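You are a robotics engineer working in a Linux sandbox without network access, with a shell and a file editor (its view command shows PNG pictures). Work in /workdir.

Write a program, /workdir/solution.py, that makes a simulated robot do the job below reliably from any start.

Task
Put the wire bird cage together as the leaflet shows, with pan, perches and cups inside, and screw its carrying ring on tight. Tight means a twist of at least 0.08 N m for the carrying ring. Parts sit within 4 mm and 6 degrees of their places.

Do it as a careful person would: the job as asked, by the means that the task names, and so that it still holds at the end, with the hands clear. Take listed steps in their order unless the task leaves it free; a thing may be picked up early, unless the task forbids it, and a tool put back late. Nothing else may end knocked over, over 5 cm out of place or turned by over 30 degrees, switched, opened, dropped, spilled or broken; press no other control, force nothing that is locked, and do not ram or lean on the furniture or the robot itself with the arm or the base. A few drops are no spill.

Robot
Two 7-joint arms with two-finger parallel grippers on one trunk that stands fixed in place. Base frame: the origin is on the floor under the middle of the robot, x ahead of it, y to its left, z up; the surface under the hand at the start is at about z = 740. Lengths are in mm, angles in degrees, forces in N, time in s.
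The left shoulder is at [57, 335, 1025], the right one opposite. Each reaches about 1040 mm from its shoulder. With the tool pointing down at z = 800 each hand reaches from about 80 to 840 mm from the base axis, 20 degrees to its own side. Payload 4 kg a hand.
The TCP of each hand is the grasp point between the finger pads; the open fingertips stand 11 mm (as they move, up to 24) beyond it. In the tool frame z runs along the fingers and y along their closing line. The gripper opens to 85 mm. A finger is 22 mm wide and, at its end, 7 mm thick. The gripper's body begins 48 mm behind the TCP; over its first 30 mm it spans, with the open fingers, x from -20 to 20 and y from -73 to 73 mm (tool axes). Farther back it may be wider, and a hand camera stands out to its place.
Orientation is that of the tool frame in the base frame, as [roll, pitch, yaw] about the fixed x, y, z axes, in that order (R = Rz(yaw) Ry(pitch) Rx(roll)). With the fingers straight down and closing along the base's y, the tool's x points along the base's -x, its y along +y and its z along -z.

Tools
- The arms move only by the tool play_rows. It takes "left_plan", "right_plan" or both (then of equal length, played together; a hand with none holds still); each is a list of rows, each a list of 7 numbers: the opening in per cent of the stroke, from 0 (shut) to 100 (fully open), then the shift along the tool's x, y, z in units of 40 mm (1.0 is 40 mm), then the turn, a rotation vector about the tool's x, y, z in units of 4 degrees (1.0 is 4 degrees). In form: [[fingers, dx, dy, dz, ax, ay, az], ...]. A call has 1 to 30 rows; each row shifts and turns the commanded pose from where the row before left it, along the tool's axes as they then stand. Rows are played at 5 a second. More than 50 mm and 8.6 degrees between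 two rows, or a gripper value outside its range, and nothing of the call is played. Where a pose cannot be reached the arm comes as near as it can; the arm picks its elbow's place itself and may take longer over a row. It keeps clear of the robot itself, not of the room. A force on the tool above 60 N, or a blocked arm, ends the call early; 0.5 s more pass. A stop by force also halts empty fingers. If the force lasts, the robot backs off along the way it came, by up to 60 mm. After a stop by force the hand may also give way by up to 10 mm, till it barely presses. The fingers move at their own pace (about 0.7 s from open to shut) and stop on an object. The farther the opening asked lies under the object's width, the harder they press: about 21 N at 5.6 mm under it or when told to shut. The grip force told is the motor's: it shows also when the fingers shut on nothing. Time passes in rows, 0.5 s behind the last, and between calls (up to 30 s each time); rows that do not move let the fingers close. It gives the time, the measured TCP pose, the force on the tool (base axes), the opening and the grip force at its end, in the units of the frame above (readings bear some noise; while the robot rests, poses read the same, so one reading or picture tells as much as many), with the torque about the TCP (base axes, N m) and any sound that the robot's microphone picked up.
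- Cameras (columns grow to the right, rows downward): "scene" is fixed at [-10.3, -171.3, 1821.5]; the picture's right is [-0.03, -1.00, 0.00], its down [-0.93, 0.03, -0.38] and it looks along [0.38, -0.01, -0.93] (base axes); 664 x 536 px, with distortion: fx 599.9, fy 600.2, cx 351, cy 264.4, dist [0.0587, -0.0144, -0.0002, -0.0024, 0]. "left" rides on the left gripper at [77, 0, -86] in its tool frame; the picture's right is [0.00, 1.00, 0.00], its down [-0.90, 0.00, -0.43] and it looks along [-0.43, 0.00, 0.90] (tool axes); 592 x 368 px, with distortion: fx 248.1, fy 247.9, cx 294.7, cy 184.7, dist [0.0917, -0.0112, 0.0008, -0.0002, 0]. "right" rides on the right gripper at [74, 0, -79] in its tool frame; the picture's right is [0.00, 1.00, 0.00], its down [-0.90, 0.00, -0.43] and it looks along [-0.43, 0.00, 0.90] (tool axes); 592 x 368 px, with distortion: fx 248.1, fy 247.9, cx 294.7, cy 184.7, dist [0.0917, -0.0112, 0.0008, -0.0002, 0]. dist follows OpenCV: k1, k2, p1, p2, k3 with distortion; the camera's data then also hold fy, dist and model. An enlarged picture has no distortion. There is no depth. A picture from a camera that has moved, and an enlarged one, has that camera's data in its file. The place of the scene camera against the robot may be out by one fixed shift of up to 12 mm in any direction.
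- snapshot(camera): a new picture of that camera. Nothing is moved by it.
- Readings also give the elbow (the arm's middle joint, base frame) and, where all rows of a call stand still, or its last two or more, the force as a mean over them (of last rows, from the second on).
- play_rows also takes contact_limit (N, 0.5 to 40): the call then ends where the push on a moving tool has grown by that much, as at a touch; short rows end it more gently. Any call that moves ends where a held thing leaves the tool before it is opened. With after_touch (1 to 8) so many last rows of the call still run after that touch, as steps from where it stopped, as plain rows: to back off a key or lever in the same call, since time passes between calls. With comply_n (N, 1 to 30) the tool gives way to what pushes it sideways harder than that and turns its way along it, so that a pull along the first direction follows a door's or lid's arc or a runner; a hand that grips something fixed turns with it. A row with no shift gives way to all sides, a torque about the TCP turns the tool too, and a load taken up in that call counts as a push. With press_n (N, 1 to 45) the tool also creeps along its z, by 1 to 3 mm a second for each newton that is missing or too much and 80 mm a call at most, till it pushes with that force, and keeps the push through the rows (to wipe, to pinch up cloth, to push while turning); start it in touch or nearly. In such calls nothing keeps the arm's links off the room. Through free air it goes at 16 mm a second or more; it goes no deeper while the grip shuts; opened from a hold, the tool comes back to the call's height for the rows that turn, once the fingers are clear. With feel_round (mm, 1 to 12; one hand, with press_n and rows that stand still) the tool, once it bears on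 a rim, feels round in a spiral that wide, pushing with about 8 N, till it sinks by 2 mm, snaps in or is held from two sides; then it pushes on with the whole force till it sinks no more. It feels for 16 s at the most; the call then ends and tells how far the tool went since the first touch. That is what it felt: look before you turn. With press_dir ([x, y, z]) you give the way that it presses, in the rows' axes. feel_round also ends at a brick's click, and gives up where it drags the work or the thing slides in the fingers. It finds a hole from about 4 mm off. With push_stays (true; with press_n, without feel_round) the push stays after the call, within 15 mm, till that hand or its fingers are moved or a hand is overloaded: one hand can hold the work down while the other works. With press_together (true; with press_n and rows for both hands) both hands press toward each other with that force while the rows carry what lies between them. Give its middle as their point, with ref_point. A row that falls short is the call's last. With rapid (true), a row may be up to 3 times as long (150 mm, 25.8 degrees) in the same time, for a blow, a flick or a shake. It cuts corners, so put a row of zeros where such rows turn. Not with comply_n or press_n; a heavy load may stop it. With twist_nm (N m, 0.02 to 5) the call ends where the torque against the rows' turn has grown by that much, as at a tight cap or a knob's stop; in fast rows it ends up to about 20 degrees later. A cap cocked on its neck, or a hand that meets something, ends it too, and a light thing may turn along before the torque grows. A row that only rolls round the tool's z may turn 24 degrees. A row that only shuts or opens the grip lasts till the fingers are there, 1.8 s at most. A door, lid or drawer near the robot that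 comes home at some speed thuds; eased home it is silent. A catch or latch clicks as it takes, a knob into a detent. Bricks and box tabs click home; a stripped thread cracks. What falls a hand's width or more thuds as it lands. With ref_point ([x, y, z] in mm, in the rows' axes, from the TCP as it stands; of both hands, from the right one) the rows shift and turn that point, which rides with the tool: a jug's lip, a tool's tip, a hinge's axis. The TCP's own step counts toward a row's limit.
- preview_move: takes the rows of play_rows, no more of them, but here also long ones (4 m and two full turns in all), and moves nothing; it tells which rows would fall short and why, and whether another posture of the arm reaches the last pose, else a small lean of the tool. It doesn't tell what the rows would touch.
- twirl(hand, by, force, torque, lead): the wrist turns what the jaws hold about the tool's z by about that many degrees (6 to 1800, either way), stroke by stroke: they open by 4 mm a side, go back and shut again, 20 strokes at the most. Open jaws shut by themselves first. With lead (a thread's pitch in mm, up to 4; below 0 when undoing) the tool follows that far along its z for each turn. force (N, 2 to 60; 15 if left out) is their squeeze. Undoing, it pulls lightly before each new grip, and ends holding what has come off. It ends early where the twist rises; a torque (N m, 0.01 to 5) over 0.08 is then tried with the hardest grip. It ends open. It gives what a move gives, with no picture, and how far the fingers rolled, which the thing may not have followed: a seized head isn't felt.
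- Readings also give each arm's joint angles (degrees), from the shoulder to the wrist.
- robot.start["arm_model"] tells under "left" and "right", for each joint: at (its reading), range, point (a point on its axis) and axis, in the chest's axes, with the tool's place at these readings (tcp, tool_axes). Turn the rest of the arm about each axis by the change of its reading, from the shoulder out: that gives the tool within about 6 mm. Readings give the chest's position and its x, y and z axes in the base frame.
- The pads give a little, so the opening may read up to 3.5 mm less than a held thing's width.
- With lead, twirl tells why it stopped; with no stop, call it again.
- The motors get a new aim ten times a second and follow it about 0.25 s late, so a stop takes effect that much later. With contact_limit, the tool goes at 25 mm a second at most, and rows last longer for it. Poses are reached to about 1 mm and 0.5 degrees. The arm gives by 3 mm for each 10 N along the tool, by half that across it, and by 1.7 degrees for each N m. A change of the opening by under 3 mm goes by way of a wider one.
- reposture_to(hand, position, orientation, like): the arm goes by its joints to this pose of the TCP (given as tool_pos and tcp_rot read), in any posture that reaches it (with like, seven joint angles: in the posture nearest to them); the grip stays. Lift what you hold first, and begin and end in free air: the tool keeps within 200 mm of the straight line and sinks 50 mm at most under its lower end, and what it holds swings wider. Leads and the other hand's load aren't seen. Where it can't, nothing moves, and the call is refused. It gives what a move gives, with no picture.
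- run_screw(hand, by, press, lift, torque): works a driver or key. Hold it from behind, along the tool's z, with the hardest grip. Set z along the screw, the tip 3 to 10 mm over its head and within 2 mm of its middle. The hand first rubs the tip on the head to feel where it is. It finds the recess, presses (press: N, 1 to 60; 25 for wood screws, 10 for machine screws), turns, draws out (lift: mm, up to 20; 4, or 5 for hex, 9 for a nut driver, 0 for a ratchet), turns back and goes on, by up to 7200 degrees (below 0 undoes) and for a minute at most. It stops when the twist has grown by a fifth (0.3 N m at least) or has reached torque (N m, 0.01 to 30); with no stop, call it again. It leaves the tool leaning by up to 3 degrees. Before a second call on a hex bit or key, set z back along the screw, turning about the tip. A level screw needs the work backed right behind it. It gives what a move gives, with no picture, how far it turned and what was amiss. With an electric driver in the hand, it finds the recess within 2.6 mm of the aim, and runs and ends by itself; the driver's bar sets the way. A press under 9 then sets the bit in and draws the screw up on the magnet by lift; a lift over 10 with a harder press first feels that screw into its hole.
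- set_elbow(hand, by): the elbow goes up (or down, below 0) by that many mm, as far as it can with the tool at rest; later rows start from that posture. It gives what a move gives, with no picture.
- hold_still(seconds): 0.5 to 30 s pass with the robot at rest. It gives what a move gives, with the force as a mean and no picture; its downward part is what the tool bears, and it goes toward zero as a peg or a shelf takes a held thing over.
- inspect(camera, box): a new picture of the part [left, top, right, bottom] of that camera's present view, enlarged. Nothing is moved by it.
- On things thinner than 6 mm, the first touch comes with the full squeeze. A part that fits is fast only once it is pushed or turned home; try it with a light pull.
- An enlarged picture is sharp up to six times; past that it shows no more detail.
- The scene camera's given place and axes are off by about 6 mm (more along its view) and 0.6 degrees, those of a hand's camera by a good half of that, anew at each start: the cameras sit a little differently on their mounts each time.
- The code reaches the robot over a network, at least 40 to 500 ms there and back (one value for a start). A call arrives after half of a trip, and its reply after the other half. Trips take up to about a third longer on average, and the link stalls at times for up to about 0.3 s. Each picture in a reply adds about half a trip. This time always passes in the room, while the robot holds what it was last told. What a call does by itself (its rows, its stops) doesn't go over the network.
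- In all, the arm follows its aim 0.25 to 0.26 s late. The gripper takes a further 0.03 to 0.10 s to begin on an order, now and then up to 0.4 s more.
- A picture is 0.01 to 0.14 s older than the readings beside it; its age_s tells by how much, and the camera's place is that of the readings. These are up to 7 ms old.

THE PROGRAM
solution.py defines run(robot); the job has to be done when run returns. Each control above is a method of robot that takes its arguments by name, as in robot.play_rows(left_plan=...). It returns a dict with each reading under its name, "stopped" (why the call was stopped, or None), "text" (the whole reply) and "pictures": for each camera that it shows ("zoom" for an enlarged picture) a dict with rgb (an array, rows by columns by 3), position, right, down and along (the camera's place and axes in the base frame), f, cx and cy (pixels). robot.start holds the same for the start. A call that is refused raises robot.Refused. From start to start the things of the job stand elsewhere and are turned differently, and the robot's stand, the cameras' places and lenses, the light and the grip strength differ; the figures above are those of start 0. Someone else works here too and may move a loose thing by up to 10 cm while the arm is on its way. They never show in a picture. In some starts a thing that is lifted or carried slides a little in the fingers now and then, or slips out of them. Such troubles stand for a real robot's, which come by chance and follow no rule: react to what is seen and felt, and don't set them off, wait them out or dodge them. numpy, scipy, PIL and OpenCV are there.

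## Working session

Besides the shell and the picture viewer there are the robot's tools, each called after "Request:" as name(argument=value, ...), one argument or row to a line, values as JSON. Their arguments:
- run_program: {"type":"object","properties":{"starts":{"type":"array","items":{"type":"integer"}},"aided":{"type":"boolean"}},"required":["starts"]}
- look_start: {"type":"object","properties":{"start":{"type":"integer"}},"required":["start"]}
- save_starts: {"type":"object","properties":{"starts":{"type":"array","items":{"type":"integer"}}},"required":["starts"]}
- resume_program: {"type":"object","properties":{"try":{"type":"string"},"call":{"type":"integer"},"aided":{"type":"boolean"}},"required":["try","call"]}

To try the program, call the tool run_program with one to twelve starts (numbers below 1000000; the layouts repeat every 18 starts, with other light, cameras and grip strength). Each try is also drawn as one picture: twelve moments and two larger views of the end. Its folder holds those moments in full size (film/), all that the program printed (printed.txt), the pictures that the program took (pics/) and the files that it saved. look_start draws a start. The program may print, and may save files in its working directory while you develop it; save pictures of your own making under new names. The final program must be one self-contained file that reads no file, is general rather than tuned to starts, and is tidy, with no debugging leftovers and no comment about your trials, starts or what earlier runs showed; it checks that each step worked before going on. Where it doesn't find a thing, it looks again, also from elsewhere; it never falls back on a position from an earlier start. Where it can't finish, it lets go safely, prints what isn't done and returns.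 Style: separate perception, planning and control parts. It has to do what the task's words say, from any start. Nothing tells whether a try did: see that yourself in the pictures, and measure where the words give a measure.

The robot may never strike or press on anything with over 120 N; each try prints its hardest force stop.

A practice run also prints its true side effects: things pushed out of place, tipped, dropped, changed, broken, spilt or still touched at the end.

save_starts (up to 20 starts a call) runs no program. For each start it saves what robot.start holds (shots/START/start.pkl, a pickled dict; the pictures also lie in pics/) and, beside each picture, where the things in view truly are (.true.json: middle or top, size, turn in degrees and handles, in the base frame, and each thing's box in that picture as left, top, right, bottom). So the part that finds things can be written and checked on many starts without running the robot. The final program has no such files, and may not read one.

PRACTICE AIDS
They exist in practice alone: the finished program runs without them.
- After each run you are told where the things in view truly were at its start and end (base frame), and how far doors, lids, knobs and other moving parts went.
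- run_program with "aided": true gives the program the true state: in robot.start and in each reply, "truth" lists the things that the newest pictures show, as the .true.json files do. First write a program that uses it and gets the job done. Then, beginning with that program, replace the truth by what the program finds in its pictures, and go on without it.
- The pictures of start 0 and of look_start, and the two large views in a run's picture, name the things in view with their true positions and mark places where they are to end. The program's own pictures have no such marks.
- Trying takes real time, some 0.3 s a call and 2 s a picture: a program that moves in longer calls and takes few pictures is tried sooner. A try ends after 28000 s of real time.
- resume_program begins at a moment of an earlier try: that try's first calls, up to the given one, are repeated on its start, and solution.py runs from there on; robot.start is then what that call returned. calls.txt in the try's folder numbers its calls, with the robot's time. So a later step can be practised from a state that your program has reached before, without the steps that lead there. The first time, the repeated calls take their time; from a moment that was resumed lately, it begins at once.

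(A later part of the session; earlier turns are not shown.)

```bash
cd /workdir; cat src/h_choosing.py
```

```text
# ----------------------------------------------------------------------------
# Planning: which hand takes which part, and where to
# ----------------------------------------------------------------------------

STANDOFF, POISE, LIFT = 60.0, 28.0, 45.0


@dataclass
class Plan:
    """An arm takes a part, in a stance and with a grip, to a seat in the cage or else to a stage on the way."""
    cost: float
    recipe: Recipe
    part: Thing
    arm: Arm = None
    stance: np.ndarray = None
    grip: Grip = None
    seat: np.ndarray = None
    stage: np.ndarray = None


def cost_of(plan):
    return plan.cost


def hover(recipe, seat):
    """The height over a seat at which a part is clear of the cage."""
    return max(POST_TOP - carry(seat, recipe.shape.corners)[:, 2].min(), recipe.entry) + 22


def standoff(arm, grip, pose):
    """Where a hand takes its last look at a part before it goes in to `pose`."""
    return min((pose @ shift(0, side * grip.aside, -STANDOFF) for side in (-1, 1)), key=arm.reach.strain)


class Planner:
    """Weighs the ways of taking parts by how easy they are on the arms and how much room they leave."""

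    def __init__(self, cell):
        self.cell, self.shunned = cell, Counter()

    def shun(self, plan, price):
        """Makes a way that has failed less attractive."""
        self.shunned[plan.part, plan.arm, plan.grip] += price

    def free_places(self, recipe):
        taken = [thing.seat for thing in self.cell.things if thing.seat is not None]
        return [place for place in recipe.places if all(apart(seat, place[0])[0] > 10 for seat in taken)]

    def grip_effort(self, arm, grip, part, pose, more=()):
        """The effort of getting the fingers round a part that is at `pose`, with `more` obstacles about."""
        cell, tool = self.cell, pose @ grip.pose
        outside, lifted = standoff(arm, grip, tool), shift(z=LIFT + part.shape.radius / 3) @ tool
        effort = max(arm.reach.effort(tool), arm.reach.strain(outside), arm.reach.strain(lifted))
        if not np.isfinite(effort):
            return np.inf
        floor = min(lowest(part.shape, pose), cell.table + BOARD_TOP)
        mover = Mover(arm.reach, hand_shape(round(grip.opening)).skin, [*cell.obstacles(part), *more], floor)
        room, beyond = min(mover.room(tool @ shift(z=-back)) for back in (0, POISE)), mover.room(outside)
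        crowding = 3 * np.exp(-room / 4) + 2 * np.exp(-beyond / 12) if min(room, beyond) > -0.5 else np.inf
        return grip.price + effort + crowding + 4 * abs(tool[2, 1]) + self.shunned[part, arm, grip]

    def seat_effort(self, arm, recipe, seat, grip):
        pose = self.cell.base.pose @ seat @ grip.pose
        return max(arm.reach.effort(shift(z=height) @ pose) for height in (0, hover(recipe, seat)))

    def ends(self):
        """The ends that the door wall and the ringed wall may take: either, unless the cups are hard to reach at one."""
        def effort(quarter):
            cups = cup_recipe(wall_seat(quarter))
            return max(min(self.seat_effort(arm, cups, seat, cups.grips[0]) for arm in self.cell.arms for seat in place)
                       for place in cups.places)

        near, far = sorted((1, 3), key=effort)
        return [(1, 3), (1, 3)] if effort(far) < 0.4 else [(far,), (near,)]

    def seatings(self, recipe, part, pose, arms, more=()):
        """For each free place, the easiest plan that sets in a part which is at `pose`."""
        places, base = self.free_places(recipe), self.cell.base.pose
        best = [Plan(np.inf, recipe, part) for _ in places]
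        for arm, grip in itertools.product(arms, recipe.grips):
            ends = [(self.seat_effort(arm, recipe, seat, grip), k, seat, arm.reach.roll(base @ seat @ grip.pose))
                    for k, place in enumerate(places) for seat in place]
            ends = [end for end in ends if np.isfinite(end[0])]
            for stance in recipe.stances if ends else ():
                tool = pose @ stance @ grip.pose
                start = self.grip_effort(arm, grip, part, pose @ stance, more) if lean(tool) > 125 else np.inf
                for effort, k, seat, last_roll in ends:
                    cost = start + effort + abs(arm.reach.roll(tool) - last_roll) / 500
                    if cost < best[k].cost:
                        best[k] = Plan(cost, recipe, part, arm, stance, grip, seat)
        return best

    def stages(self, aloft):
        """Upright poses from which a part can be taken anew: in the air, or where there is a flat, free spot."""
        cell, pan = self.cell, self.cell.one(PAN)
        if aloft:
            spots = [(x, y, cell.table + z) for x in (380, 480) for y in (-200, 0, 200) for z in (120, 240)]
        else:
            spots = [*carry(pan.last, [(-50, 0, 0), (0, 0, 0), (50, 0, 0)]),
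                     *carry(cell.rack.pose, [(93, y, BOARD_TOP) for y in (-80, 20, 110)])]
        return [level(*spot, yaw) for spot in spots for yaw in range(0, 360, 30)]

    def refuge(self, part, arm):
        """A free place at which an arm can put down a part that it was handed: for a wall, a slot of the rack."""
        cell = self.cell
        slots = [cell.rack.pose @ levelled(place) @ spin for place in RACK_PLACES[:4] for spin in spins(2)]
        others = [(pose, shape) for pose, shape in cell.obstacles(part) if shape is not RACK]
        return min(slots if part.shape.fittings else self.stages(aloft=False),
                   key=lambda pose: min(arm.reach.effort(pose @ inverse(arm.grip)), 5)
                   + 9 * (clearance(carry(pose, part.shape.skin), others, -np.inf) < 10))

    def stagings(self, recipe, part, pose, arms, holds, more=()):
        """Plans that bring a part from `pose` to a stage from which it can go on, the easier ones first."""
        cell, options = self.cell, []
        for arm, grip in itertools.product(arms, holds):
            efforts = [self.grip_effort(arm, grip, part, pose @ stance, more) for stance in recipe.stances]
            for stage in self.stages(grip.aloft) if np.isfinite(min(efforts)) else ():
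                cost = min(efforts) + arm.reach.effort(stage @ grip.pose) + apart(pose, stage)[0] / 2000
                options.append(Plan(cost, recipe, part, arm, recipe.stances[np.argmin(efforts)], grip, stage=stage))
        for plan in sorted((plan for plan in options if np.isfinite(plan.cost)), key=cost_of):
            arm, stage, tool = plan.arm, plan.stage, plan.stage @ plan.grip.pose
            hand = Mover(arm.reach, hand_shape(round(plan.grip.opening)).skin, cell.obstacles(part), cell.table)
            load = clearance(carry(stage, part.shape.skin), cell.obstacles(part), -np.inf)
            room = min(hand.room(tool), hand.room(tool @ shift(z=-STANDOFF)))
            if plan.grip.aloft and min(room, load) > 30:
                later = self.takeover(recipe, part, stage, arm, tool)
            elif not plan.grip.aloft and room > 6 and load > -3:
                later = min(self.seatings(recipe, part, stage, cell.arms), key=cost_of)
            else:
                continue
            plan.cost += later.cost + 3 * np.exp(-room / 12)
            if np.isfinite(plan.cost):
                yield plan

    def takeover(self, recipe, part, pose, giver, tool):
        """The easiest plan for the other hand to take a part that the giver holds at `pose` from the pose `tool`."""
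        arms, more = [giver.other], giver.obstacles(tool)[:3]
        plan = min(self.seatings(recipe, part, pose, arms, more), key=cost_of)
        holds = [grip for grip in recipe.holds if not grip.aloft]
        return plan if np.isfinite(plan.cost) else next(self.stagings(recipe, part, pose, arms, holds, more), plan)

    def choose(self, tasks):
        """The easiest plan for one of a step's (recipe, part) pairs that leaves the other part an easy one."""
        plans = {(i, k): plan for i, (recipe, part) in enumerate(tasks)
                 for k, plan in enumerate(self.seatings(recipe, part, part.pose, self.cell.arms))}

        def total(key):
            rest = (min(plan.cost, 20) for (i, k), plan in plans.items() if i != key[0] and k != key[1])
            return 1.1 * plans[key].cost + min(rest, default=0)

        plan = plans[min(plans, key=total)]
        if not np.isfinite(plan.cost):
            recipe, part = tasks[0]
            stagings = self.stagings(recipe, part, part.pose, self.cell.arms, recipe.holds)
            plan = min(itertools.islice(stagings, 10), key=cost_of, default=plan)
        if not np.isfinite(plan.cost):
            raise Lost(plan.part, "lies where no hand can take it to its place")
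        return plan
```

```bash
cd /workdir; cat src/i_job.py
```

```text
# ----------------------------------------------------------------------------
# Control: taking parts and setting them into the cage
# ----------------------------------------------------------------------------

TIGHT = 0.2     # N m, well over the twist that is asked for


class Handler:
    """Carries out one plan. `origin` is a pose at which the part can be put down again."""

    def __init__(self, cell, plan):
        self.cell, self.plan, self.origin, self.setbacks = cell, plan, plan.part.pose @ plan.stance, 0
        self.arm, self.part, self.recipe = plan.arm, plan.part, plan.recipe

    def pick(self):
        """Takes the part from where it rests, or from the other hand."""
        cell, arm, part, grip = self.cell, self.arm, self.part, self.plan.grip
        part.pose, arm.clear_opening = part.pose @ self.plan.stance, grip.opening
        cell.travel(arm, standoff(arm, grip, part.pose @ grip.pose), opening=grip.opening)
        cell.refine(arm, part)
        goal = part.pose @ grip.pose
        arm.aim = arm.pose
        arm.play(stride(arm.pose, goal @ shift(z=-POISE), step=25), grip.opening, comply_n=STIFF)
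        arm.nudge(goal @ shift(z=-POISE), [(0, 0, 15)], min(1.5, (grip.opening - grip.width) / 6))
        if arm.feel(goal[:3, 3] - arm.pose[:3, 3], 4) and apart(arm.pose, goal)[0] > 6:
            raise Lost(part, "cannot be got at")
        if carry(goal, [0, 0, fingertip(grip.width)])[2] < lowest(part.shape, part.pose) + 3 and lean(part.pose) > 45:
            arm.press(2.5, [arm.aim] * 5)
        arm.grasp(part, grip.width)

    def look_at_load(self):
        arm = self.arm
        view = arm.look(carry(arm.held, self.part.shape.corners), 15)
        with contextlib.suppress(Trouble):
            self.cell.find_load(arm, [view], leeway((1.5, 0.7, 1.5, 1, 2, 1), inverse(arm.grip)))

    def offer(self):
        """Holds the part out for the other hand."""
        self.cell.travel(self.arm, self.plan.stage @ inverse(self.arm.grip))
        self.look_at_load()
        self.part.pose = self.arm.held

    def let_go(self):
        arm = self.arm
        arm.release(self.plan.grip.opening)
        arm.slide(-STANDOFF * arm.pose[:3, 2])

    def put_down(self, pose):
        """Lowers the part till it stands at about that pose, and lets go."""
        arm = self.arm
        self.cell.travel(arm, shift(z=45) @ pose @ inverse(arm.grip))
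        self.look_at_load()
        arm.nudge(shift(z=28) @ pose @ inverse(arm.grip), carry(arm.grip, self.recipe.spots), 1)
        if not arm.feel(-Z * 40, 2.5):
            raise Trouble(f"the {self.part.name} finds nothing to stand on")
        if self.part.shape.fittings and arm.held[2, 3] > pose[2, 3] + 15:
            arm.press(4, [arm.aim] * 3, feel_round=4)
        arm.press(2.5, [arm.aim] * 4)
        self.part.pose = shift(z=pose[2, 3] - arm.held[2, 3]) @ arm.held
        self.let_go()

    def seat_pose(self):
        return self.cell.base.pose @ self.plan.seat

    def height(self):
        """Of the held part over its seat."""
        return self.arm.held[2, 3] - self.seat_pose()[2, 3]

    def line_up(self, height, tolerance):
        goal = shift(z=height) @ self.seat_pose() @ inverse(self.arm.grip)
        self.arm.nudge(goal, carry(self.arm.grip, self.recipe.spots), tolerance)

    def post_watcher(self, unlike=None):
        """Brings the other hand to where it sees the part enter, if it can from well beside the direction `unlike`."""
        arm, place = self.arm, self.seat_pose()
        facing, entry = heading(place[:3, 0]), place @ shift(z=self.recipe.entry + 5)

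        def liking(outward):
            sameness = 0 if unlike is None else max(32 - angle_between(outward, unlike), 0) / 5
            return (abs(wrapped(heading(outward) - facing, 180)) / 45 - 1.2) ** 2 + sameness

        elevations = (22, 28, 35) if self.part.shape is ROOF else (35, 42, 28, 20)
        self.cell.face(arm.other, entry[:3, 3], (350, 320, 390, 430), elevations, liking,
                       [arm.pose, place @ inverse(arm.grip)], carry(entry, self.recipe.spots))

    def measure(self):
        """Looks how the held part and the base lie."""
        cell, arm, shape = self.cell, self.arm, self.part.shape
        part_points, base_points = carry(arm.held, shape.corners), carry(cell.base.pose, BASE.corners)
        if self.recipe.watched:
            part_view = base_view = arm.other.look(np.vstack([part_points, base_points]))
        else:
            part_view, base_view = arm.look(part_points), arm.look(base_points)
        cell.find_load(arm, [part_view], leeway(self.recipe.slack, inverse(arm.grip)))
        cell.find_base([base_view], [(arm.held, shape)])

    def triangulate(self):
        """Measures the part against the base in close views from two sides."""
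        cell, arm, watcher = self.cell, self.arm, self.arm.other
        entry = self.seat_pose() @ shift(z=self.recipe.entry)

        def close_views():
            return [watcher.look([carry(arm.held, spot), carry(entry, spot)], 25) for spot in self.recipe.spots]

        views = close_views()
        with contextlib.suppress(NoWay):
            self.post_watcher(unlike=-(watcher.pose @ watcher.mount)[:3, 2])
            views += close_views()
        cell.find_load(arm, views, leeway((2, 2, 2, 0.6, 0.6, 0.6)))
        cell.find_base(views, [(arm.held, self.part.shape)])

    def lower(self):
        """Takes the lined-up part down to its seat. Returns whether it got there."""
        arm, entry, slides = self.arm, self.recipe.entry, self.part.shape.fittings is not None
        touched = arm.feel(-Z * (self.height() - (entry - 12 if slides else 1)), 3)
        if touched and self.recipe.watched and self.height() > entry - 4:
            say("felt at", to_twist(inverse(self.seat_pose()) @ arm.held))
            arm.press(4, [arm.aim] * 3, feel_round=3)
        if slides:
            if self.height() > entry - 5:
                return False
            arm.slide(-Z * (self.height() - 22))
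            arm.feel(-Z * (self.height() - 2), 6)
        arm.press(4, [arm.aim] * 6)
        if 2.5 <= self.height() < 15:
            self.measure()
        say("landed", to_twist(inverse(self.seat_pose()) @ arm.held), arm.force)
        return self.height() < 2.5

    def set_in(self):
        cell, arm, recipe, part = self.cell, self.arm, self.recipe, self.part
        clear = hover(recipe, self.plan.seat)
        ready = recipe.entry + 7 if recipe.watched else clear - 12
        for attempt in range(3):
            if attempt == 0 or recipe.peek:
                cell.travel(arm, shift(z=clear) @ self.seat_pose() @ inverse(arm.grip) @ shift(-recipe.peek))
            if attempt == 0 and recipe.watched:
                self.post_watcher()
            self.measure()
            if recipe.watched:
                if self.height() > clear - 20:
                    self.line_up(clear - 15, 1.2 if part.shape is PAN else 2)
                if part.shape is PAN:
                    arm.feel(Z * (ready - self.height()), 3)
                self.triangulate()
            self.line_up(ready, recipe.play)
            if self.lower():
                break
            say("stuck", to_twist(inverse(self.seat_pose()) @ arm.held))
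            arm.slide(Z * (ready - self.height()))
        else:
            raise Trouble(f"the {part.name} does not go in")
        part.seat, part.pose = self.plan.seat, self.seat_pose()
        arm.slide(1.5 * Z)
        arm.release(self.plan.grip.width + recipe.release)
        arm.slide(Z * max(cell.base.pose[2, 3] + POST_TOP + (60 if recipe.watched else 100) - arm.pose[2, 3], 45))

    def find_roof(self, more=()):
        """Corrects the cage's pose from the view of its roof."""
        arm, roof = self.arm, self.cell.one(ROOF)
        views = [arm.look(carry(roof.pose, ROOF.corners)), *more]
        fit = locate(views, ROOF, roof.pose, resting(roof.pose, 2, 1.5, 0.3, 0.7), [(arm.held, RING)])
        if fit.quality < GOOD_FIT:
            raise Lost(self.cell.base)
        self.cell.set_base(fit.pose @ inverse(roof.seat))

    def on_stud(self):
        offset = (inverse(self.seat_pose()) @ self.arm.held)[:3, 3]
        return self.part.shape is RING and np.hypot(*offset[:2]) < 5 and abs(offset[2]) < self.recipe.entry

    def onto_stud(self):
        """Sets the ring on the roof's stud, turned so that the wrist has a half turn in hand."""
        cell, arm = self.cell, self.arm
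        self.plan.seat = min(self.recipe.places[0], key=lambda seat: max(
            abs(arm.reach.roll(cell.base.pose @ seat @ turn(Z, -angle) @ inverse(arm.grip))) for angle in (0, 90, 180)))
        cell.travel(arm, shift(z=30) @ self.seat_pose() @ inverse(arm.grip))
        view = arm.look(carry(arm.held, RING.corners), 25)
        cell.find_load(arm, [view], leeway(self.recipe.slack, inverse(arm.grip)))
        self.find_roof([view])
        self.line_up(15, self.recipe.play)
        arm.feel(-Z * 14, 3)
        arm.press(5, [arm.aim] * 4)
        if self.height() > self.recipe.entry - 1.5:
            arm.press(4, [arm.aim] * 3, feel_round=2.5)
        if not self.on_stud():
            raise Trouble("the carrying ring does not go onto the stud")

    def turned(self, angles):
        """Tool poses that turn the ring inward by these angles."""
        return [self.arm.aim @ self.arm.grip @ turn(Z, -angle) @ inverse(self.arm.grip) for angle in angles]

    def half_turn(self):
        """Turns the ring on by half a turn, or till it is tight. Returns whether it is."""
        arm, begun = self.arm, heading(self.arm.held[:3, 0])
        for _ in range(12):
            left = 180 - (begun - heading(arm.held[:3, 0]) + 20) % 360 + 20
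            if arm.moment[2] >= TIGHT or (left < 8 and arm.moment[2] < TIGHT / 2):
                break
            if arm.moment[2] >= TIGHT / 2 or arm.press(5, self.turned(np.arange(left, 0, -10)[::-1]), twist_nm=0.15):
                arm.press(5, self.turned((1, 2, 2, 2)))
        say("stroke", round(self.height(), 2), arm.force, arm.moment, arm.gap)
        return arm.moment[2] >= TIGHT

    def screw_on(self):
        arm, ring = self.arm, self.part
        if not self.on_stud():
            self.onto_stud()
        start, strokes = self.height(), 0
        while not self.half_turn():
            strokes += 1
            if strokes > 5 and start - self.height() < 1:
                raise Trouble("the carrying ring does not take the thread")
            ring.pose = arm.held
            arm.release(50)
            if strokes > 24:
                raise Lost(ring, "does not get tight")
            arm.play(self.turned(range(-20, -181, -20)))
            arm.grasp(ring, self.plan.grip.width)
        ring.pose, ring.seat = arm.held, inverse(self.cell.base.pose) @ arm.held
        arm.release(40)
        arm.slide(Z * 70)


# ----------------------------------------------------------------------------
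# The job
# ----------------------------------------------------------------------------

MOST_SETBACKS = 9


class Job:
    """Goes through the leaflet's steps, checks each part and starts over with it after a setback."""

    def __init__(self, robot):
        self.cell = Cell(robot)
        self.scout, self.planner, self.handler = Scout(self.cell), Planner(self.cell), None

    def take(self, tasks):
        for _, part in tasks:
            if part.pose is None:
                self.scout.find(part)
        plan = self.planner.choose(tasks)
        self.handler = handler = Handler(self.cell, plan)
        handler.pick()
        if plan.seat is None or not handler.on_stud():
            plan.arm.slide(Z * LIFT)

    def hand_over(self):
        giver = self.handler
        giver.offer()
        plan = self.planner.takeover(giver.recipe, giver.part, giver.part.pose, giver.arm, giver.arm.pose)
        if not np.isfinite(plan.cost):
            raise NoWay(f"the other hand cannot take the {plan.part.name}")
        taker = Handler(self.cell, plan)
        taker.pick()
        self.handler, taker.origin = taker, self.planner.refuge(plan.part, plan.arm)
        giver.let_go()

    def deliver(self):
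        handler, plan = self.handler, self.handler.plan
        if plan.part.shape is RING and plan.seat is not None:
            handler.screw_on()
        elif plan.seat is not None:
            handler.set_in()
        elif plan.grip.aloft:
            self.hand_over()
        else:
            handler.put_down(plan.stage)

    def check(self):
        """Makes sure that the part which was just let go sits in its place."""
        cell, handler, part = self.cell, self.handler, self.handler.part
        arm = handler.arm.other if handler.recipe.watched else handler.arm
        corners = carry(part.pose, part.shape.corners)

        # Nothing but its weight holds the pan, so it has to be measured; the others are either in or out.
        spread, aside, enough = ((4, 0.5, 0.3, 2), 2.6, 0.75) if part.shape is PAN else ((1.5, 2, 1, 1), 3.8, FAIR_FIT)

        def sits(views):
            fit = locate(views, part.shape, part.pose, resting(part.pose, *spread), cell.obstacles(part))
            offset = fit.pose[:3, 3] - part.pose[:3, 3]
            say("check", part.name, round(fit.quality, 2), to_twist(inverse(part.pose) @ fit.pose))
            return (fit.quality >= enough and np.hypot(*offset[:2]) < aside and abs(offset[2]) < 5
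                    and apart(fit.pose, part.pose)[1] < 5)

        views = [] if handler.recipe.watched else [arm.look(corners)]
        if part.shape is not RING:
            views.append(arm.look(np.vstack([corners, carry(cell.base.pose, BASE.corners)])))
            cell.find_base(views[-1:])
        if not sits(views):
            close, wide = self.scout.study([corners, carry(cell.base.pose, BASE.corners)], 350)
            cell.find_base(wide)
            if not sits(close):
                part.seat = None
                raise Lost(part, "does not sit in its place")
        self.handler = None

    def recover(self):
        """Gets the hands clear. A part that keeps giving trouble is put down, to be taken in another way."""
        cell, handler = self.cell, self.handler
        for arm in sorted(cell.arms, key=lambda arm: arm.load is not None):
            if arm.load is None and arm.gap < arm.clear_opening - 2:
                arm.fingers(arm.clear_opening)
            cell.back_off(arm)
        if handler and handler.arm.load:
            handler.setbacks += 1
            if handler.setbacks > 2:
                self.planner.shun(handler.plan, 1.5)
                handler.put_down(handler.origin)

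    def advance(self, tasks):
        if self.cell.base.pose is None:
            self.scout.find(self.cell.base)
        elif self.handler and self.handler.arm.load:
            self.deliver()
        elif self.handler and self.handler.part.seat is not None:
            self.check()
        else:
            self.handler = None
            self.take(tasks)

    def persist(self, action, finished):
        """Repeats an action till its aim is reached, recovering from what goes wrong."""
        setbacks, troubled = 0, False
        while not finished():
            try:
                if troubled:
                    troubled = False
                    self.recover()
                action()
            except Trouble as trouble:
                print(f"Setback: {trouble}.")
                setbacks, troubled = setbacks + 1, True
                if setbacks > MOST_SETBACKS:
                    raise
                if self.handler and not self.handler.arm.load:
                    self.planner.shun(self.handler.plan, 0.4 if isinstance(trouble, Lost) else 1.5)

    def step(self, *recipes):
        def tasks():
            return [(recipe, part) for recipe in recipes for part in self.cell.all(recipe.shape) if part.seat is None]
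        self.persist(lambda: self.advance(tasks()), lambda: not tasks() and self.handler is None)

    def assemble(self):
        cell = self.cell
        for arm in cell.arms:
            arm.calibrate()
        self.persist(self.scout.survey, lambda: self.scout.surveyed)
        self.step(pan_recipe())
        self.step(wall_recipe(LONG_WALL, (0, 2)))
        self.step(*map(wall_recipe, (DOOR_WALL, RINGED_WALL), self.planner.ends()))
        self.step(perch_recipe())
        self.step(cup_recipe(cell.one(RINGED_WALL).seat))
        self.step(roof_recipe())
        self.step(ring_recipe())

    def stand_down(self):
        """Puts down what is still held and takes the hands away."""
        for arm in self.cell.arms:
            if arm.load:
                with contextlib.suppress(Trouble):
                    self.cell.back_off(arm)
                    self.handler.put_down(self.handler.origin)
            with contextlib.suppress(Trouble):
                self.cell.back_off(arm)
                self.cell.park(arm)


def run(robot):
    job = Job(robot)
    try:
        job.assemble()
    except Trouble as trouble:
        left = [thing.name for thing in job.cell.things if thing.seat is None and thing.shape not in (BASE, RACK, LEAFLET)]
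        print(f"Giving up because {trouble}. Not fitted: {', '.join(left) or 'nothing, but the last check is open'}.")
    job.stand_down()
```

```bash
cd /workdir; cat dev/w.py dev/x_ringed.py dev/lg2.sh; grep -n '^!!\|^>>\|^## ' runs/031_start74/log.txt | cut -c1-220 | tail -60
```

```text
import traceback
_print, _run = print, run
def print(*a): _print(*a); log("!!", *a)
def say(*a): log("##", *a)
def _wrap(cls, name, after=None):
    inner = getattr(cls, name)
    def outer(self, *a, **k):
        log(f">> {name}", *[x.name if isinstance(x, Thing) else "" for x in a], f"cpu {time.process_time():.0f}")
        r = inner(self, *a, **k)
        if after: after(self, r, *a)
        return r
    setattr(cls, name, outer)
def _plan(self, p, *a):
    g = p.recipe.grips.index(p.grip) if p.grip in p.recipe.grips else "H%d" % p.recipe.holds.index(p.grip)
    log(f"## plan {p.part.name} {p.arm.side} grip {g} cost {p.cost:.2f} from {pstr(p.part.pose)} to {pstr(p.seat if p.seat is not None else p.stage)}")
def _stock(self, r, *a):
    for t in self.cell.things: log("## thing", t.name, None if t.pose is None else pstr(t.pose))
def _checked(self, r, *a):
    log("## DONE call", _count["call"], "t", self.cell.arms[0].robot.last["time_s"], f"real {time.time() - _t0:.0f}")
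_wrap(Planner, "choose", _plan); _wrap(Scout, "survey", _stock); _wrap(Job, "check", _checked)
_wrap(Arm, "calibrate", lambda self, r: log("## calibrated", r))
for c, n in ((Scout, "examine"), (Scout, "find"), (Scout, "search"), (Scout, "take_stock"), (Job, "recover"), (Job, "hand_over"), (Job, "stand_down"), (Handler, "pick"),
             (Handler, "set_in"), (Handler, "put_down"), (Handler, "lower"), (Handler, "screw_on")): _wrap(c, n)
_t0 = time.time()
def run(robot):
    try: _run(Spy(robot))
    except Exception:
        log("!!", traceback.format_exc()); _print("CRASH", traceback.format_exc()[-300:])
def _assemble(self):
    cell = self.cell
    for arm in cell.arms: arm.calibrate()
    self.persist(self.scout.survey, lambda: self.scout.surveyed)
    self.step(wall_recipe(LONG_WALL, (0, 2)))
    self.step(wall_recipe(RINGED_WALL, (1, 3)))
Job.assemble = _assemble
#!/bin/bash
# dev/lg2.sh RUN from to : raw line numbers, condensed
f=$(ls /workdir/runs/$1*/log.txt)
sed -n "${2:-1},${3:-\$}p" $f | grep -v -E " inspect | every row is in reach" | sed -E 's/ +(left|right) joints allow a turn[^|]*//; s/play_rows //; s/_plan//; s/, .comply_n.: 30.0/,S/; s/contact_limit/cl/; s/\[.v[0-9]+_(c[0-9]+[lr]).*/\1/; s/ M\[[^]]*\]//; s/, .press_dir.: \[[^]]*\]//; s/stopped in row ([0-9]+) \([a-z]+ hand\):/r\1/; s/the force on the tool changed by as much.*/touch/' | { [ -n "$J" ] && cat || sed -E 's/ J\[[^]]*\]//'; } | tr -d "'" | cut -c1-${W:-190}
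235:>> pick cpu 101
245:>> hand_over cpu 104
250:>> pick cpu 106
260:>> set_in cpu 109
264:!! Setback: the right hand cannot make room.
265:>> recover cpu 122
266:>> set_in cpu 122
269:!! Setback: the right hand cannot make room.
270:>> recover cpu 133
271:>> set_in cpu 133
274:!! Setback: the right hand cannot make room.
275:>> recover cpu 144
276:>> put_down  cpu 144
294:>> choose  cpu 146
295:## plan ringed wall left grip 0 cost 0.16 from [572.1  298.95 748.74] yaw -87.42 lean 0.47 to [100.  -0.  14.] yaw 90.00 lean 0.00
296:>> pick cpu 147
308:>> set_in cpu 147
311:!! Setback: the right hand cannot make room.
312:>> recover cpu 156
313:>> set_in cpu 156
316:!! Setback: the right hand cannot make room.
317:>> recover cpu 164
318:>> set_in cpu 164
321:!! Setback: the right hand cannot make room.
322:>> recover cpu 173
323:>> put_down  cpu 173
340:>> choose  cpu 175
341:## plan ringed wall left grip 1 cost 0.32 from [573.2  298.32 748.74] yaw -87.48 lean 0.65 to [100.  -0.  14.] yaw 90.00 lean 0.00
342:>> pick cpu 175
347:!! Setback: the ringed wall is not where it was.
348:>> recover cpu 176
349:>> find ringed wall cpu 176
362:>> search ringed wall    cpu 179
363:>> examine ringed wall  cpu 182
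379:>> examine ringed wall  cpu 191
403:!! Setback: the right hand cannot make room.
404:>> recover cpu 202
405:>> find ringed wall cpu 202
419:>> search ringed wall    cpu 210
420:>> examine ringed wall  cpu 213
438:>> examine ringed wall  cpu 224
472:>> search ringed wall    cpu 232
473:>> examine ringed wall  cpu 254
489:>> examine ringed wall  cpu 280
505:>> examine ringed wall  cpu 319
521:>> examine ringed wall  cpu 353
537:!! Setback: the ringed wall cannot be found.
538:>> recover cpu 360
539:>> find ringed wall cpu 360
551:>> search ringed wall    cpu 363
552:>> examine ringed wall  cpu 367
568:>> examine ringed wall  cpu 378
602:>> search ringed wall    cpu 384
603:>> examine ringed wall  cpu 411
619:>> examine ringed wall  cpu 445
635:>> examine ringed wall  cpu 482
651:>> examine ringed wall  cpu 521
668:!! Setback: the ringed wall cannot be found.
669:!! Giving up because the ringed wall cannot be found. Not fitted: door wall, ringed wall, perch, perch, roof, pan, cup, cup, carrying ring.
670:>> stand_down cpu 529
```

```bash
cd /workdir; J=1 W=250 dev/lg2.sh 031_start74 225 362; ls runs/031_start74 runs/031_start74/fits | head -80
```

```text
116 206.8 {left: 1}  l [519.8, -80.5, 898.4] [179.8, -15.1, -90.9] F[0.0, 0.3, -0.6] gap 22.8 J[28, 44, -14, 73, -4, 55, 55]
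117 208.4 {left: 5,S}  l [520.0, -80.3, 958.1] [179.9, -15.1, -90.9] F[0.2, -0.5, -0.5] gap 22.8 J[28, 40, -14, 67, -4, 64, 54]
>> check cpu 97
  fit 66 BASE q=0.79 n=600 [448.88 -83.7  742.13] yaw 89.11 lean 0.20 moved [-1.14  0.35  0.94  0.    0.09 -0.02] c118r
  fit 67 LONG_WALL q=0.83 n=600 [518.69 -84.8  756.2 ] yaw 89.50 lean 0.72 moved [ 0.03  0.14 -0.09 -0.08  0.84  0.39] c118r
## check long wall 0.83 [ 0.03  0.14 -0.09 -0.08  0.84  0.39]
## DONE call 118 t 208.4 real 398
>> choose  cpu 98
## plan ringed wall right grip H14 cost 3.77 from [220.04  11.31 744.92] yaw 85.33 lean 89.99 to [480.   200.   980.25] yaw 120.00 lean 0.00
>> pick cpu 101
120 221.9 {right: 30}  r [305.3, -59.4, 914.2] [164.1, -10.8, 87.6] F[0.7, -0.1, 0.0] gap 46.1 J[55, 8, 2, 130, 17, 25, 18]
121 225.1 {right: 13}  r [287.5, 35.6, 829.5] [179.7, 29.9, 175.2] F[-0.2, 0.2, 0.6] gap 46.1 J[77, 34, -3, 118, 56, 39, 49]
  fit 68 RINGED_WALL q=0.95 n=600 [219.26  10.69 743.81] yaw 85.41 lean 89.82 moved [-0.68 -1.11 -0.72 -0.17  0.07 -0.21] c122r
123 226.9 {right: 4,S}  r [301.8, 33.5, 799.7] [-179.9, 30.3, 175.3] F[-0.5, -0.5, 0.3] gap 46.1 J[77, 38, 0, 118, 61, 35, 44]
124 228.6 {right: 5,S, cl: 4}  r [316.2, 33.3, 776.8] [180.0, 30.3, 175.3] F[0.0, 0.4, 0.2] gap 46.1 J[77, 42, 2, 118, 65, 31, 41]
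125 229.6 {right: 1}  r [316.1, 33.1, 776.9] [180.0, 30.3, 175.3] F[-0.2, -0.3, 0.0] gap 35.8 J[77, 42, 2, 118, 65, 31, 41]
126 231.2 {right: 5,S}  r [315.8, 32.9, 822.3] [180.0, 30.3, 175.2] F[-0.1, 0.0, -0.6] gap 35.8 J[74, 35, -2, 117, 58, 37, 50]
>> hand_over cpu 104
128 238.4 {right: 26}  r [436.2, 209.5, 1074.2] [0.2, 60.0, 30.5] F[-0.6, 0.0, -1.5] gap 35.8 J[82, 62, 16, 108, 134, 102, -3]
  fit 69 RINGED_WALL q=0.87 n=600 [480.34 200.29 979.35] yaw 120.27 lean 0.24 moved [-0.13 -0.85  0.05 -0.08  0.23  0.02] c129r
>> pick cpu 106
131 245.4 {left: 18}  l [502.5, 270.7, 1160.1] [179.9, -45.2, -59.7] F[0.5, 0.2, 0.0] gap 28.3 J[-13, 6, 10, 96, -48, 76, 93]
  fit 70 RINGED_WALL q=0.87 n=598 [480.4  202.13 979.34] yaw 120.31 lean 0.29 moved [ 1.55 -0.98  0.    0.2  -0.4   0.04] c132l
133 247.7 {left: 5,S}  l [468.0, 224.5, 1139.7] [179.9, -44.8, -59.7] F[-0.5, 1.1, 0.2] gap 28.3 J[-10, 1, 6, 105, -47, 69, 92]
134 249.4 {left: 5,S, cl: 4}  l [478.2, 207.1, 1120.0] [179.9, -44.8, -59.7] F[0.0, 0.0, -0.3] gap 28.3 J[-8, 2, 5, 107, -49, 64, 92]
135 250.6 {left: 1}  l [478.3, 207.0, 1119.9] [-180.0, -44.8, -59.8] F[1.8, 0.1, -0.4] gap 2.7 J[-8, 2, 5, 107, -49, 64, 92]
136 251.6 {right: 1}  r [436.1, 209.1, 1074.4] [0.4, 59.6, 30.6] F[0.4, -0.5, -0.5] gap 46.4 J[82, 62, 16, 108, 134, 102, -3]
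137 253.1 {right: 5,S}  r [390.8, 183.1, 1044.6] [0.4, 59.7, 30.7] F[-0.1, -0.2, -0.4] gap 46.4 J[85, 66, 13, 113, 128, 110, -7]
>> set_in cpu 109
139 262.0 {left: 22}  l [445.6, 17.4, 1061.1] [-179.1, -45.1, -1.5] F[0.2, -0.4, -0.6] gap 2.7 J[-64, -36, -90, 108, -16, 34, -28]
140 264.5 set_elbow {hand: left, by: 61.286449658628726}  l [445.4, 17.3, 1061.0] [-179.1, -45.1, -1.5] F[0.8, 0.6, -0.7] gap 2.7 J[-74, -20, -119, 108, 29, 35, -69]  
!! Setback: the right hand cannot make room.
>> recover cpu 122
>> set_in cpu 122
142 275.9 {left: 1}  l [445.4, 17.1, 1060.9] [-179.0, -45.1, -1.6] F[0.2, -0.1, -0.8] gap 2.7 J[-74, -20, -119, 108, 29, 35, -69]
!! Setback: the right hand cannot make room.
>> recover cpu 133
>> set_in cpu 133
144 287.6 {left: 1}  l [445.4, 17.1, 1060.9] [-179.0, -45.1, -1.6] F[-0.8, -0.2, -0.3] gap 2.7 J[-74, -20, -119, 108, 29, 35, -69]
!! Setback: the right hand cannot make room.
>> recover cpu 144
>> put_down  cpu 144
146 304.8 {left: 21}  l [567.4, 292.6, 934.8] [-179.8, -44.9, 91.7] F[-0.9, 0.6, -0.5] gap 2.7 J[-128, -60, -118, 73, -5, 76, -95]
147 306.6 set_elbow {hand: left, by: 65.08471833191334}  l [567.7, 292.9, 935.0] [-179.7, -44.9, 91.7] F[-0.4, -0.1, -0.7] gap 2.7 J[-140, -50, -148, 74, 19, 77, -114]  
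  fit 71 RINGED_WALL q=0.60 n=309 [565.56 300.59 794.27] yaw -88.44 lean 1.38 moved [-2.24 -1.99 -0.18 -0.65  1.29 -0.46] c148l
  fit 72 RINGED_WALL q=0.86 n=417 [570.35 298.88 790.55] yaw -87.97 lean 1.39 moved [-0.37  2.73 -3.9   1.22 -0.54  0.01] c148l
  fit 73 RINGED_WALL q=0.83 n=484 [571.16 291.21 793.34] yaw -87.58 lean 5.01 moved [-20.19   3.32  -0.81   1.37   7.22   0.26] c148l
  fit 74 RINGED_WALL q=0.69 n=241 [565.75 314.67 790.32] yaw -88.29 lean 9.25 moved [11.81 -1.36 -3.54 -0.43 -2.71 -0.27] c148l
  fit 75 RINGED_WALL q=0.86 n=421 [570.44 298.59 790.13] yaw -87.93 lean 1.56 moved [ 4.17  2.82 -0.08  1.24 -0.86  0.05] c148l
  fit 76 RINGED_WALL q=0.80 n=525 [571.66 288.08 793.4 ] yaw -87.35 lean 7.87 moved [-12.07   3.72   1.87   1.46   4.32   0.51] c148l
  fit 77 RINGED_WALL q=0.66 n=227 [565.75 314.52 789.67] yaw -88.27 lean 9.10 moved [15.35 -1.36  0.88 -0.45 -2.85 -0.26] c148l
149 309.2 {left: 2,S}  l [566.9, 289.8, 920.4] [-178.3, -45.3, 90.7] F[-0.3, 0.2, -0.9] gap 2.7 J[-140, -52, -148, 73, 18, 77, -114]
150 310.4 {left: 7,S, cl: 2.5}  l [567.0, 290.2, 910.6] [-178.4, -45.2, 90.7] F[-0.9, -0.7, 0.6] gap 2.7 J[-140, -52, -148, 74, 18, 76, -114] STOP r4 touch
151 322.5 {left: 3, press_n: 4, feel_round: 4}  l [571.6, 291.0, 888.3] [-178.5, -45.7, 91.4] F[-0.9, 0.0, 0.2] gap 2.7 J[-139, -56, -145, 73, 15, 74, -113] STOP r3 it sank and bears again, or is held from two sides; the commanded pose is now the mea
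152 323.9 {left: 4, press_n: 2.5}  l [571.7, 291.0, 888.3] [-178.5, -45.7, 91.4] F[0.2, 0.0, 3.5] gap 2.7 J[-139, -56, -144, 73, 15, 74, -113]
153 325.6 {left: 1}  l [571.1, 290.3, 887.3] [-178.5, -45.7, 91.4] F[-0.3, -0.5, 0.3] gap 27.8 J[-138, -56, -144, 73, 14, 74, -113]
154 327.2 {left: 5,S}  l [573.5, 247.5, 929.3] [-178.5, -45.6, 91.4] F[0.0, -0.8, -0.5] gap 27.8 J[-136, -55, -143, 65, 13, 84, -112]
>> choose  cpu 146
## plan ringed wall left grip 0 cost 0.16 from [572.1  298.95 748.74] yaw -87.42 lean 0.47 to [100.  -0.  14.] yaw 90.00 lean 0.00
>> pick cpu 147
156 331.6 {left: 16}  l [478.8, 499.7, 1139.4] [-179.9, 0.0, -0.2] F[0.1, 0.5, -0.3] gap 27.8 J[-175, -25, -129, 65, -19, 99, 41]
157 338.7 reposture_to {hand: left, position: [480.0, 500.0, 1140.248326146695], orientation: [180.0, 0.0, -1.2722218725854067e-14], like: [-20, 20, 0, 75, 0, 85, 0]}  l [480.0, 500.0, 1140.5] [179.9, -0.1, -0.2] F[-0.4, 0.3, 0.0] gap 27.8 J[-32, 20,
159 342.4 {left: 15}  l [515.9, 295.7, 950.5] [179.6, -0.4, 92.6] F[-0.4, -0.4, 0.8] gap 27.8 J[4, 25, -1, 93, 1, 62, -98]
  fit 78 RINGED_WALL q=0.82 n=600 [566.99 297.16 751.38] yaw -88.00 lean 6.01 moved [ 1.56 -5.17  2.69 -6.43 -0.29 -0.6 ] c160l
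161 344.6 {left: 6,S}  l [585.0, 298.1, 921.4] [-174.0, 0.2, 92.1] F[0.4, 0.3, -0.2] gap 27.8 J[3, 40, 0, 73, 0, 74, -95]
162 346.3 {left: 5,S, cl: 4}  l [582.1, 297.8, 893.5] [-174.0, 0.2, 92.1] F[0.2, 0.0, 0.1] gap 27.8 J[3, 41, 0, 76, -1, 69, -95]
163 347.5 {left: 1}  l [582.2, 297.9, 893.5] [-174.1, 0.2, 92.1] F[0.6, 0.5, 0.5] gap 2.6 J[3, 41, 0, 76, -1, 69, -95]
164 349.1 {left: 5,S}  l [581.6, 297.8, 938.8] [-174.1, 0.2, 92.1] F[-0.1, -0.7, 0.3] gap 2.6 J[3, 38, 0, 72, -1, 76, -95]
>> set_in cpu 147
166 354.1 {left: 18}  l [450.9, 15.1, 1063.9] [179.8, 0.0, -0.6] F[-0.1, 0.6, 0.8] gap 2.6 J[24, 29, -25, 68, 12, 86, -47]
!! Setback: the right hand cannot make room.
>> recover cpu 156
>> set_in cpu 156
168 363.1 {left: 1}  l [451.0, 14.8, 1064.1] [179.7, 0.0, -0.6] F[-0.1, 0.4, -1.7] gap 2.6 J[24, 29, -25, 68, 12, 86, -47]
!! Setback: the right hand cannot make room.
>> recover cpu 164
>> set_in cpu 164
170 371.8 {left: 1}  l [451.0, 14.8, 1064.1] [179.7, 0.0, -0.6] F[0.0, -0.2, -0.6] gap 2.6 J[24, 29, -25, 68, 12, 86, -47]
!! Setback: the right hand cannot make room.
>> recover cpu 173
>> put_down  cpu 173
172 385.8 {left: 18}  l [571.6, 298.3, 936.3] [179.6, 0.0, 93.0] F[0.5, -1.0, -0.1] gap 2.6 J[4, 32, 0, 83, 0, 64, -96]
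  fit 79 RINGED_WALL q=0.66 n=511 [567.95 300.32 794.09] yaw -87.50 lean 1.11 moved [-1.89 -4.    0.74 -1.08  0.69 -0.41] c173l
  fit 80 RINGED_WALL q=0.67 n=550 [567.68 305.15 795.99] yaw -87.58 lean 3.28 moved [-6.73 -4.01  2.63 -1.04  3.09 -0.48] c173l
  fit 81 RINGED_WALL q=0.57 n=369 [568.78 281.96 794.72] yaw -85.49 lean 8.09 moved [-10.18  -4.13   0.76  -1.38   3.9    1.7 ] c173l
  fit 82 RINGED_WALL q=0.67 n=600 [567.37 315.15 795.5 ] yaw -87.76 lean 8.58 moved [ 9.79 -3.77  1.37 -0.88 -3.55 -0.76] c173l
  fit 83 RINGED_WALL q=0.68 n=448 [568.27 292.5  787.98] yaw -87.68 lean 1.94 moved [ 5.93 -4.12  0.64 -1.14 -1.85 -0.6 ] c173l
  fit 84 RINGED_WALL q=0.58 n=380 [568.67 281.85 788.25] yaw -85.64 lean 7.41 moved [-10.18  -4.3    0.27  -1.45   4.61   1.56] c173l
  fit 85 RINGED_WALL q=0.65 n=600 [567.36 314.72 794.74] yaw -87.74 lean 8.46 moved [ 9.11 -3.82  6.58 -0.87 -3.67 -0.74] c173l
174 388.3 {left: 2,S}  l [572.2, 298.0, 919.5] [178.3, 0.5, 92.9] F[-0.7, -0.7, -0.1] gap 2.6 J[3, 33, 0, 86, 0, 60, -96]
175 389.3 {left: 7,S, cl: 2.5}  l [572.7, 297.5, 916.3] [178.3, 0.5, 92.9] F[-0.6, -0.3, -0.4] gap 2.6 J[3, 33, 0, 86, 0, 59, -96] STOP r2 touch
176 406.4 {left: 3, press_n: 4, feel_round: 4}  l [573.4, 298.0, 916.0] [178.0, 0.7, 92.0] F[0.7, 1.3, 2.6] gap 3.0 J[4, 33, 1, 86, -1, 59, -94]| the left tool went since the first touch: [0.5, 0.7, -0.2]
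177 407.8 {left: 4, press_n: 2.5}  l [573.3, 297.6, 916.1] [178.2, 0.6, 93.0] F[0.5, -0.8, 0.8] gap 2.6 J[4, 33, 1, 86, -1, 59, -96]
178 408.8 {left: 1}  l [573.3, 297.6, 916.1] [178.2, 0.6, 93.0] F[-0.2, -0.3, -0.4] gap 28.0 J[4, 33, 1, 86, -1, 59, -96]
179 410.5 {left: 5,S}  l [571.7, 297.9, 975.9] [178.2, 0.6, 93.0] F[-0.9, 0.0, 0.9] gap 28.0 J[4, 29, 2, 80, -1, 68, -95]
>> choose  cpu 175
## plan ringed wall left grip 1 cost 0.32 from [573.2  298.32 748.74] yaw -87.48 lean 0.65 to [100.  -0.  14.] yaw 90.00 lean 0.00
>> pick cpu 175
181 412.4 {left: 5}  l [517.0, 277.5, 948.3] [179.3, -15.4, 92.8] F[-0.4, 0.3, 0.1] gap 28.0 J[20, 28, 6, 90, 13, 66, -113]
  fit 86 RINGED_WALL q=0.30 n=416 [569.76 296.48 748.66] yaw -88.00 lean 6.25 moved [ 1.68 -3.52 -0.04  4.21  3.78 -0.7 ] c182l
!! Setback: the ringed wall is not where it was.
>> recover cpu 176
>> find ringed wall cpu 176
184 415.6 {left: 9}  l [512.5, 393.3, 996.5] [-179.9, 6.7, 132.5] F[1.2, 0.2, 0.2] gap 85.4 J[-3, 20, 13, 92, -11, 66, -113]
187 419.1 {left: 12}  l [638.5, 372.4, 1010.6] [-179.6, -1.3, 60.3] F[0.5, 0.6, -0.5] gap 85.4 J[-4, 39, 0, 57, 1, 84, -57]
  fit 87 RINGED_WALL q=0.25 n=1200 [569.7  294.13 746.5 ] yaw -87.33 lean 0.77 moved [ 4.03 -3.7  -2.19  0.    0.26  0.15] c185l
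  fit 88 RINGED_WALL q=0.28 n=1200 [568.65 305.59 744.37] yaw -87.74 lean 1.59 moved [ 1.85 -0.55 -2.21  0.3   0.84 -0.42] c185l
  fit 89 RINGED_WALL q=0.26 n=1200 [568.36 316.93 745.01] yaw -87.97 lean 2.16 moved [ 1.97  0.17  0.38 -0.    0.66 -0.24] c185l
  fit 90 RINGED_WALL q=0.27 n=1200 [569.29 293.32 744.38] yaw -87.96 lean 1.62 moved [-1.04  0.16  0.29  0.08 -0.02 -0.23] c185l
  fit 91 ? q=0.14 n=174 [568.75 305.82 744.38] yaw -87.74 lean 1.55 moved [-0.23  0.11 -0.   -0.01 -0.04 -0.  ] c185l
  fit 92 ? q=0.26 n=175 [568.43 305.29 744.38] yaw 92.28 lean 1.64 moved [-0.29  0.23  0.02 -0.03 -0.03  0.01] c185l
>> search ringed wall    cpu 179
runs/031_start74:
calls.txt
film
film.png
fits
log.txt
pics
printed.txt
solution.py
views

runs/031_start74/fits:
000.pkl
000_PADS.jpg
001.pkl
001_PADS.jpg
002.pkl
002_LEAFLET.jpg
003.pkl
003_BASE.jpg
004.pkl
004_RACK.jpg
005.pkl
005_DOOR_WALL.jpg
006.pkl
006_DOOR_WALL.jpg
007.pkl
007_DOOR_WALL.jpg
008.pkl
008_?.jpg
009.pkl
009_?.jpg
010.pkl
010_RINGED_WALL.jpg
011.pkl
011_RINGED_WALL.jpg
012.pkl
012_RINGED_WALL.jpg
013.pkl
013_RINGED_WALL.jpg
014.pkl
014_?.jpg
015.pkl
015_?.jpg
016.pkl
016_LONG_WALL.jpg
017.pkl
017_LONG_WALL.jpg
018.pkl
018_LONG_WALL.jpg
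019.pkl
019_?.jpg
020.pkl
020_?.jpg
021.pkl
021_LONG_WALL.jpg
022.pkl
022_LONG_WALL.jpg
023.pkl
023_LONG_WALL.jpg
024.pkl
024_?.jpg
025.pkl
025_?.jpg
026.pkl
026_PERCH.jpg
027.pkl
027_PERCH.jpg
028.pkl
028_ROOF.jpg
029.pkl
029_PAN.jpg
030.pkl
030_RINGED_WALL.jpg
031.pkl
031_RINGED_WALL.jpg
032.pkl
032_RINGED_WALL.jpg
033.pkl
033_RINGED_WALL.jpg
```

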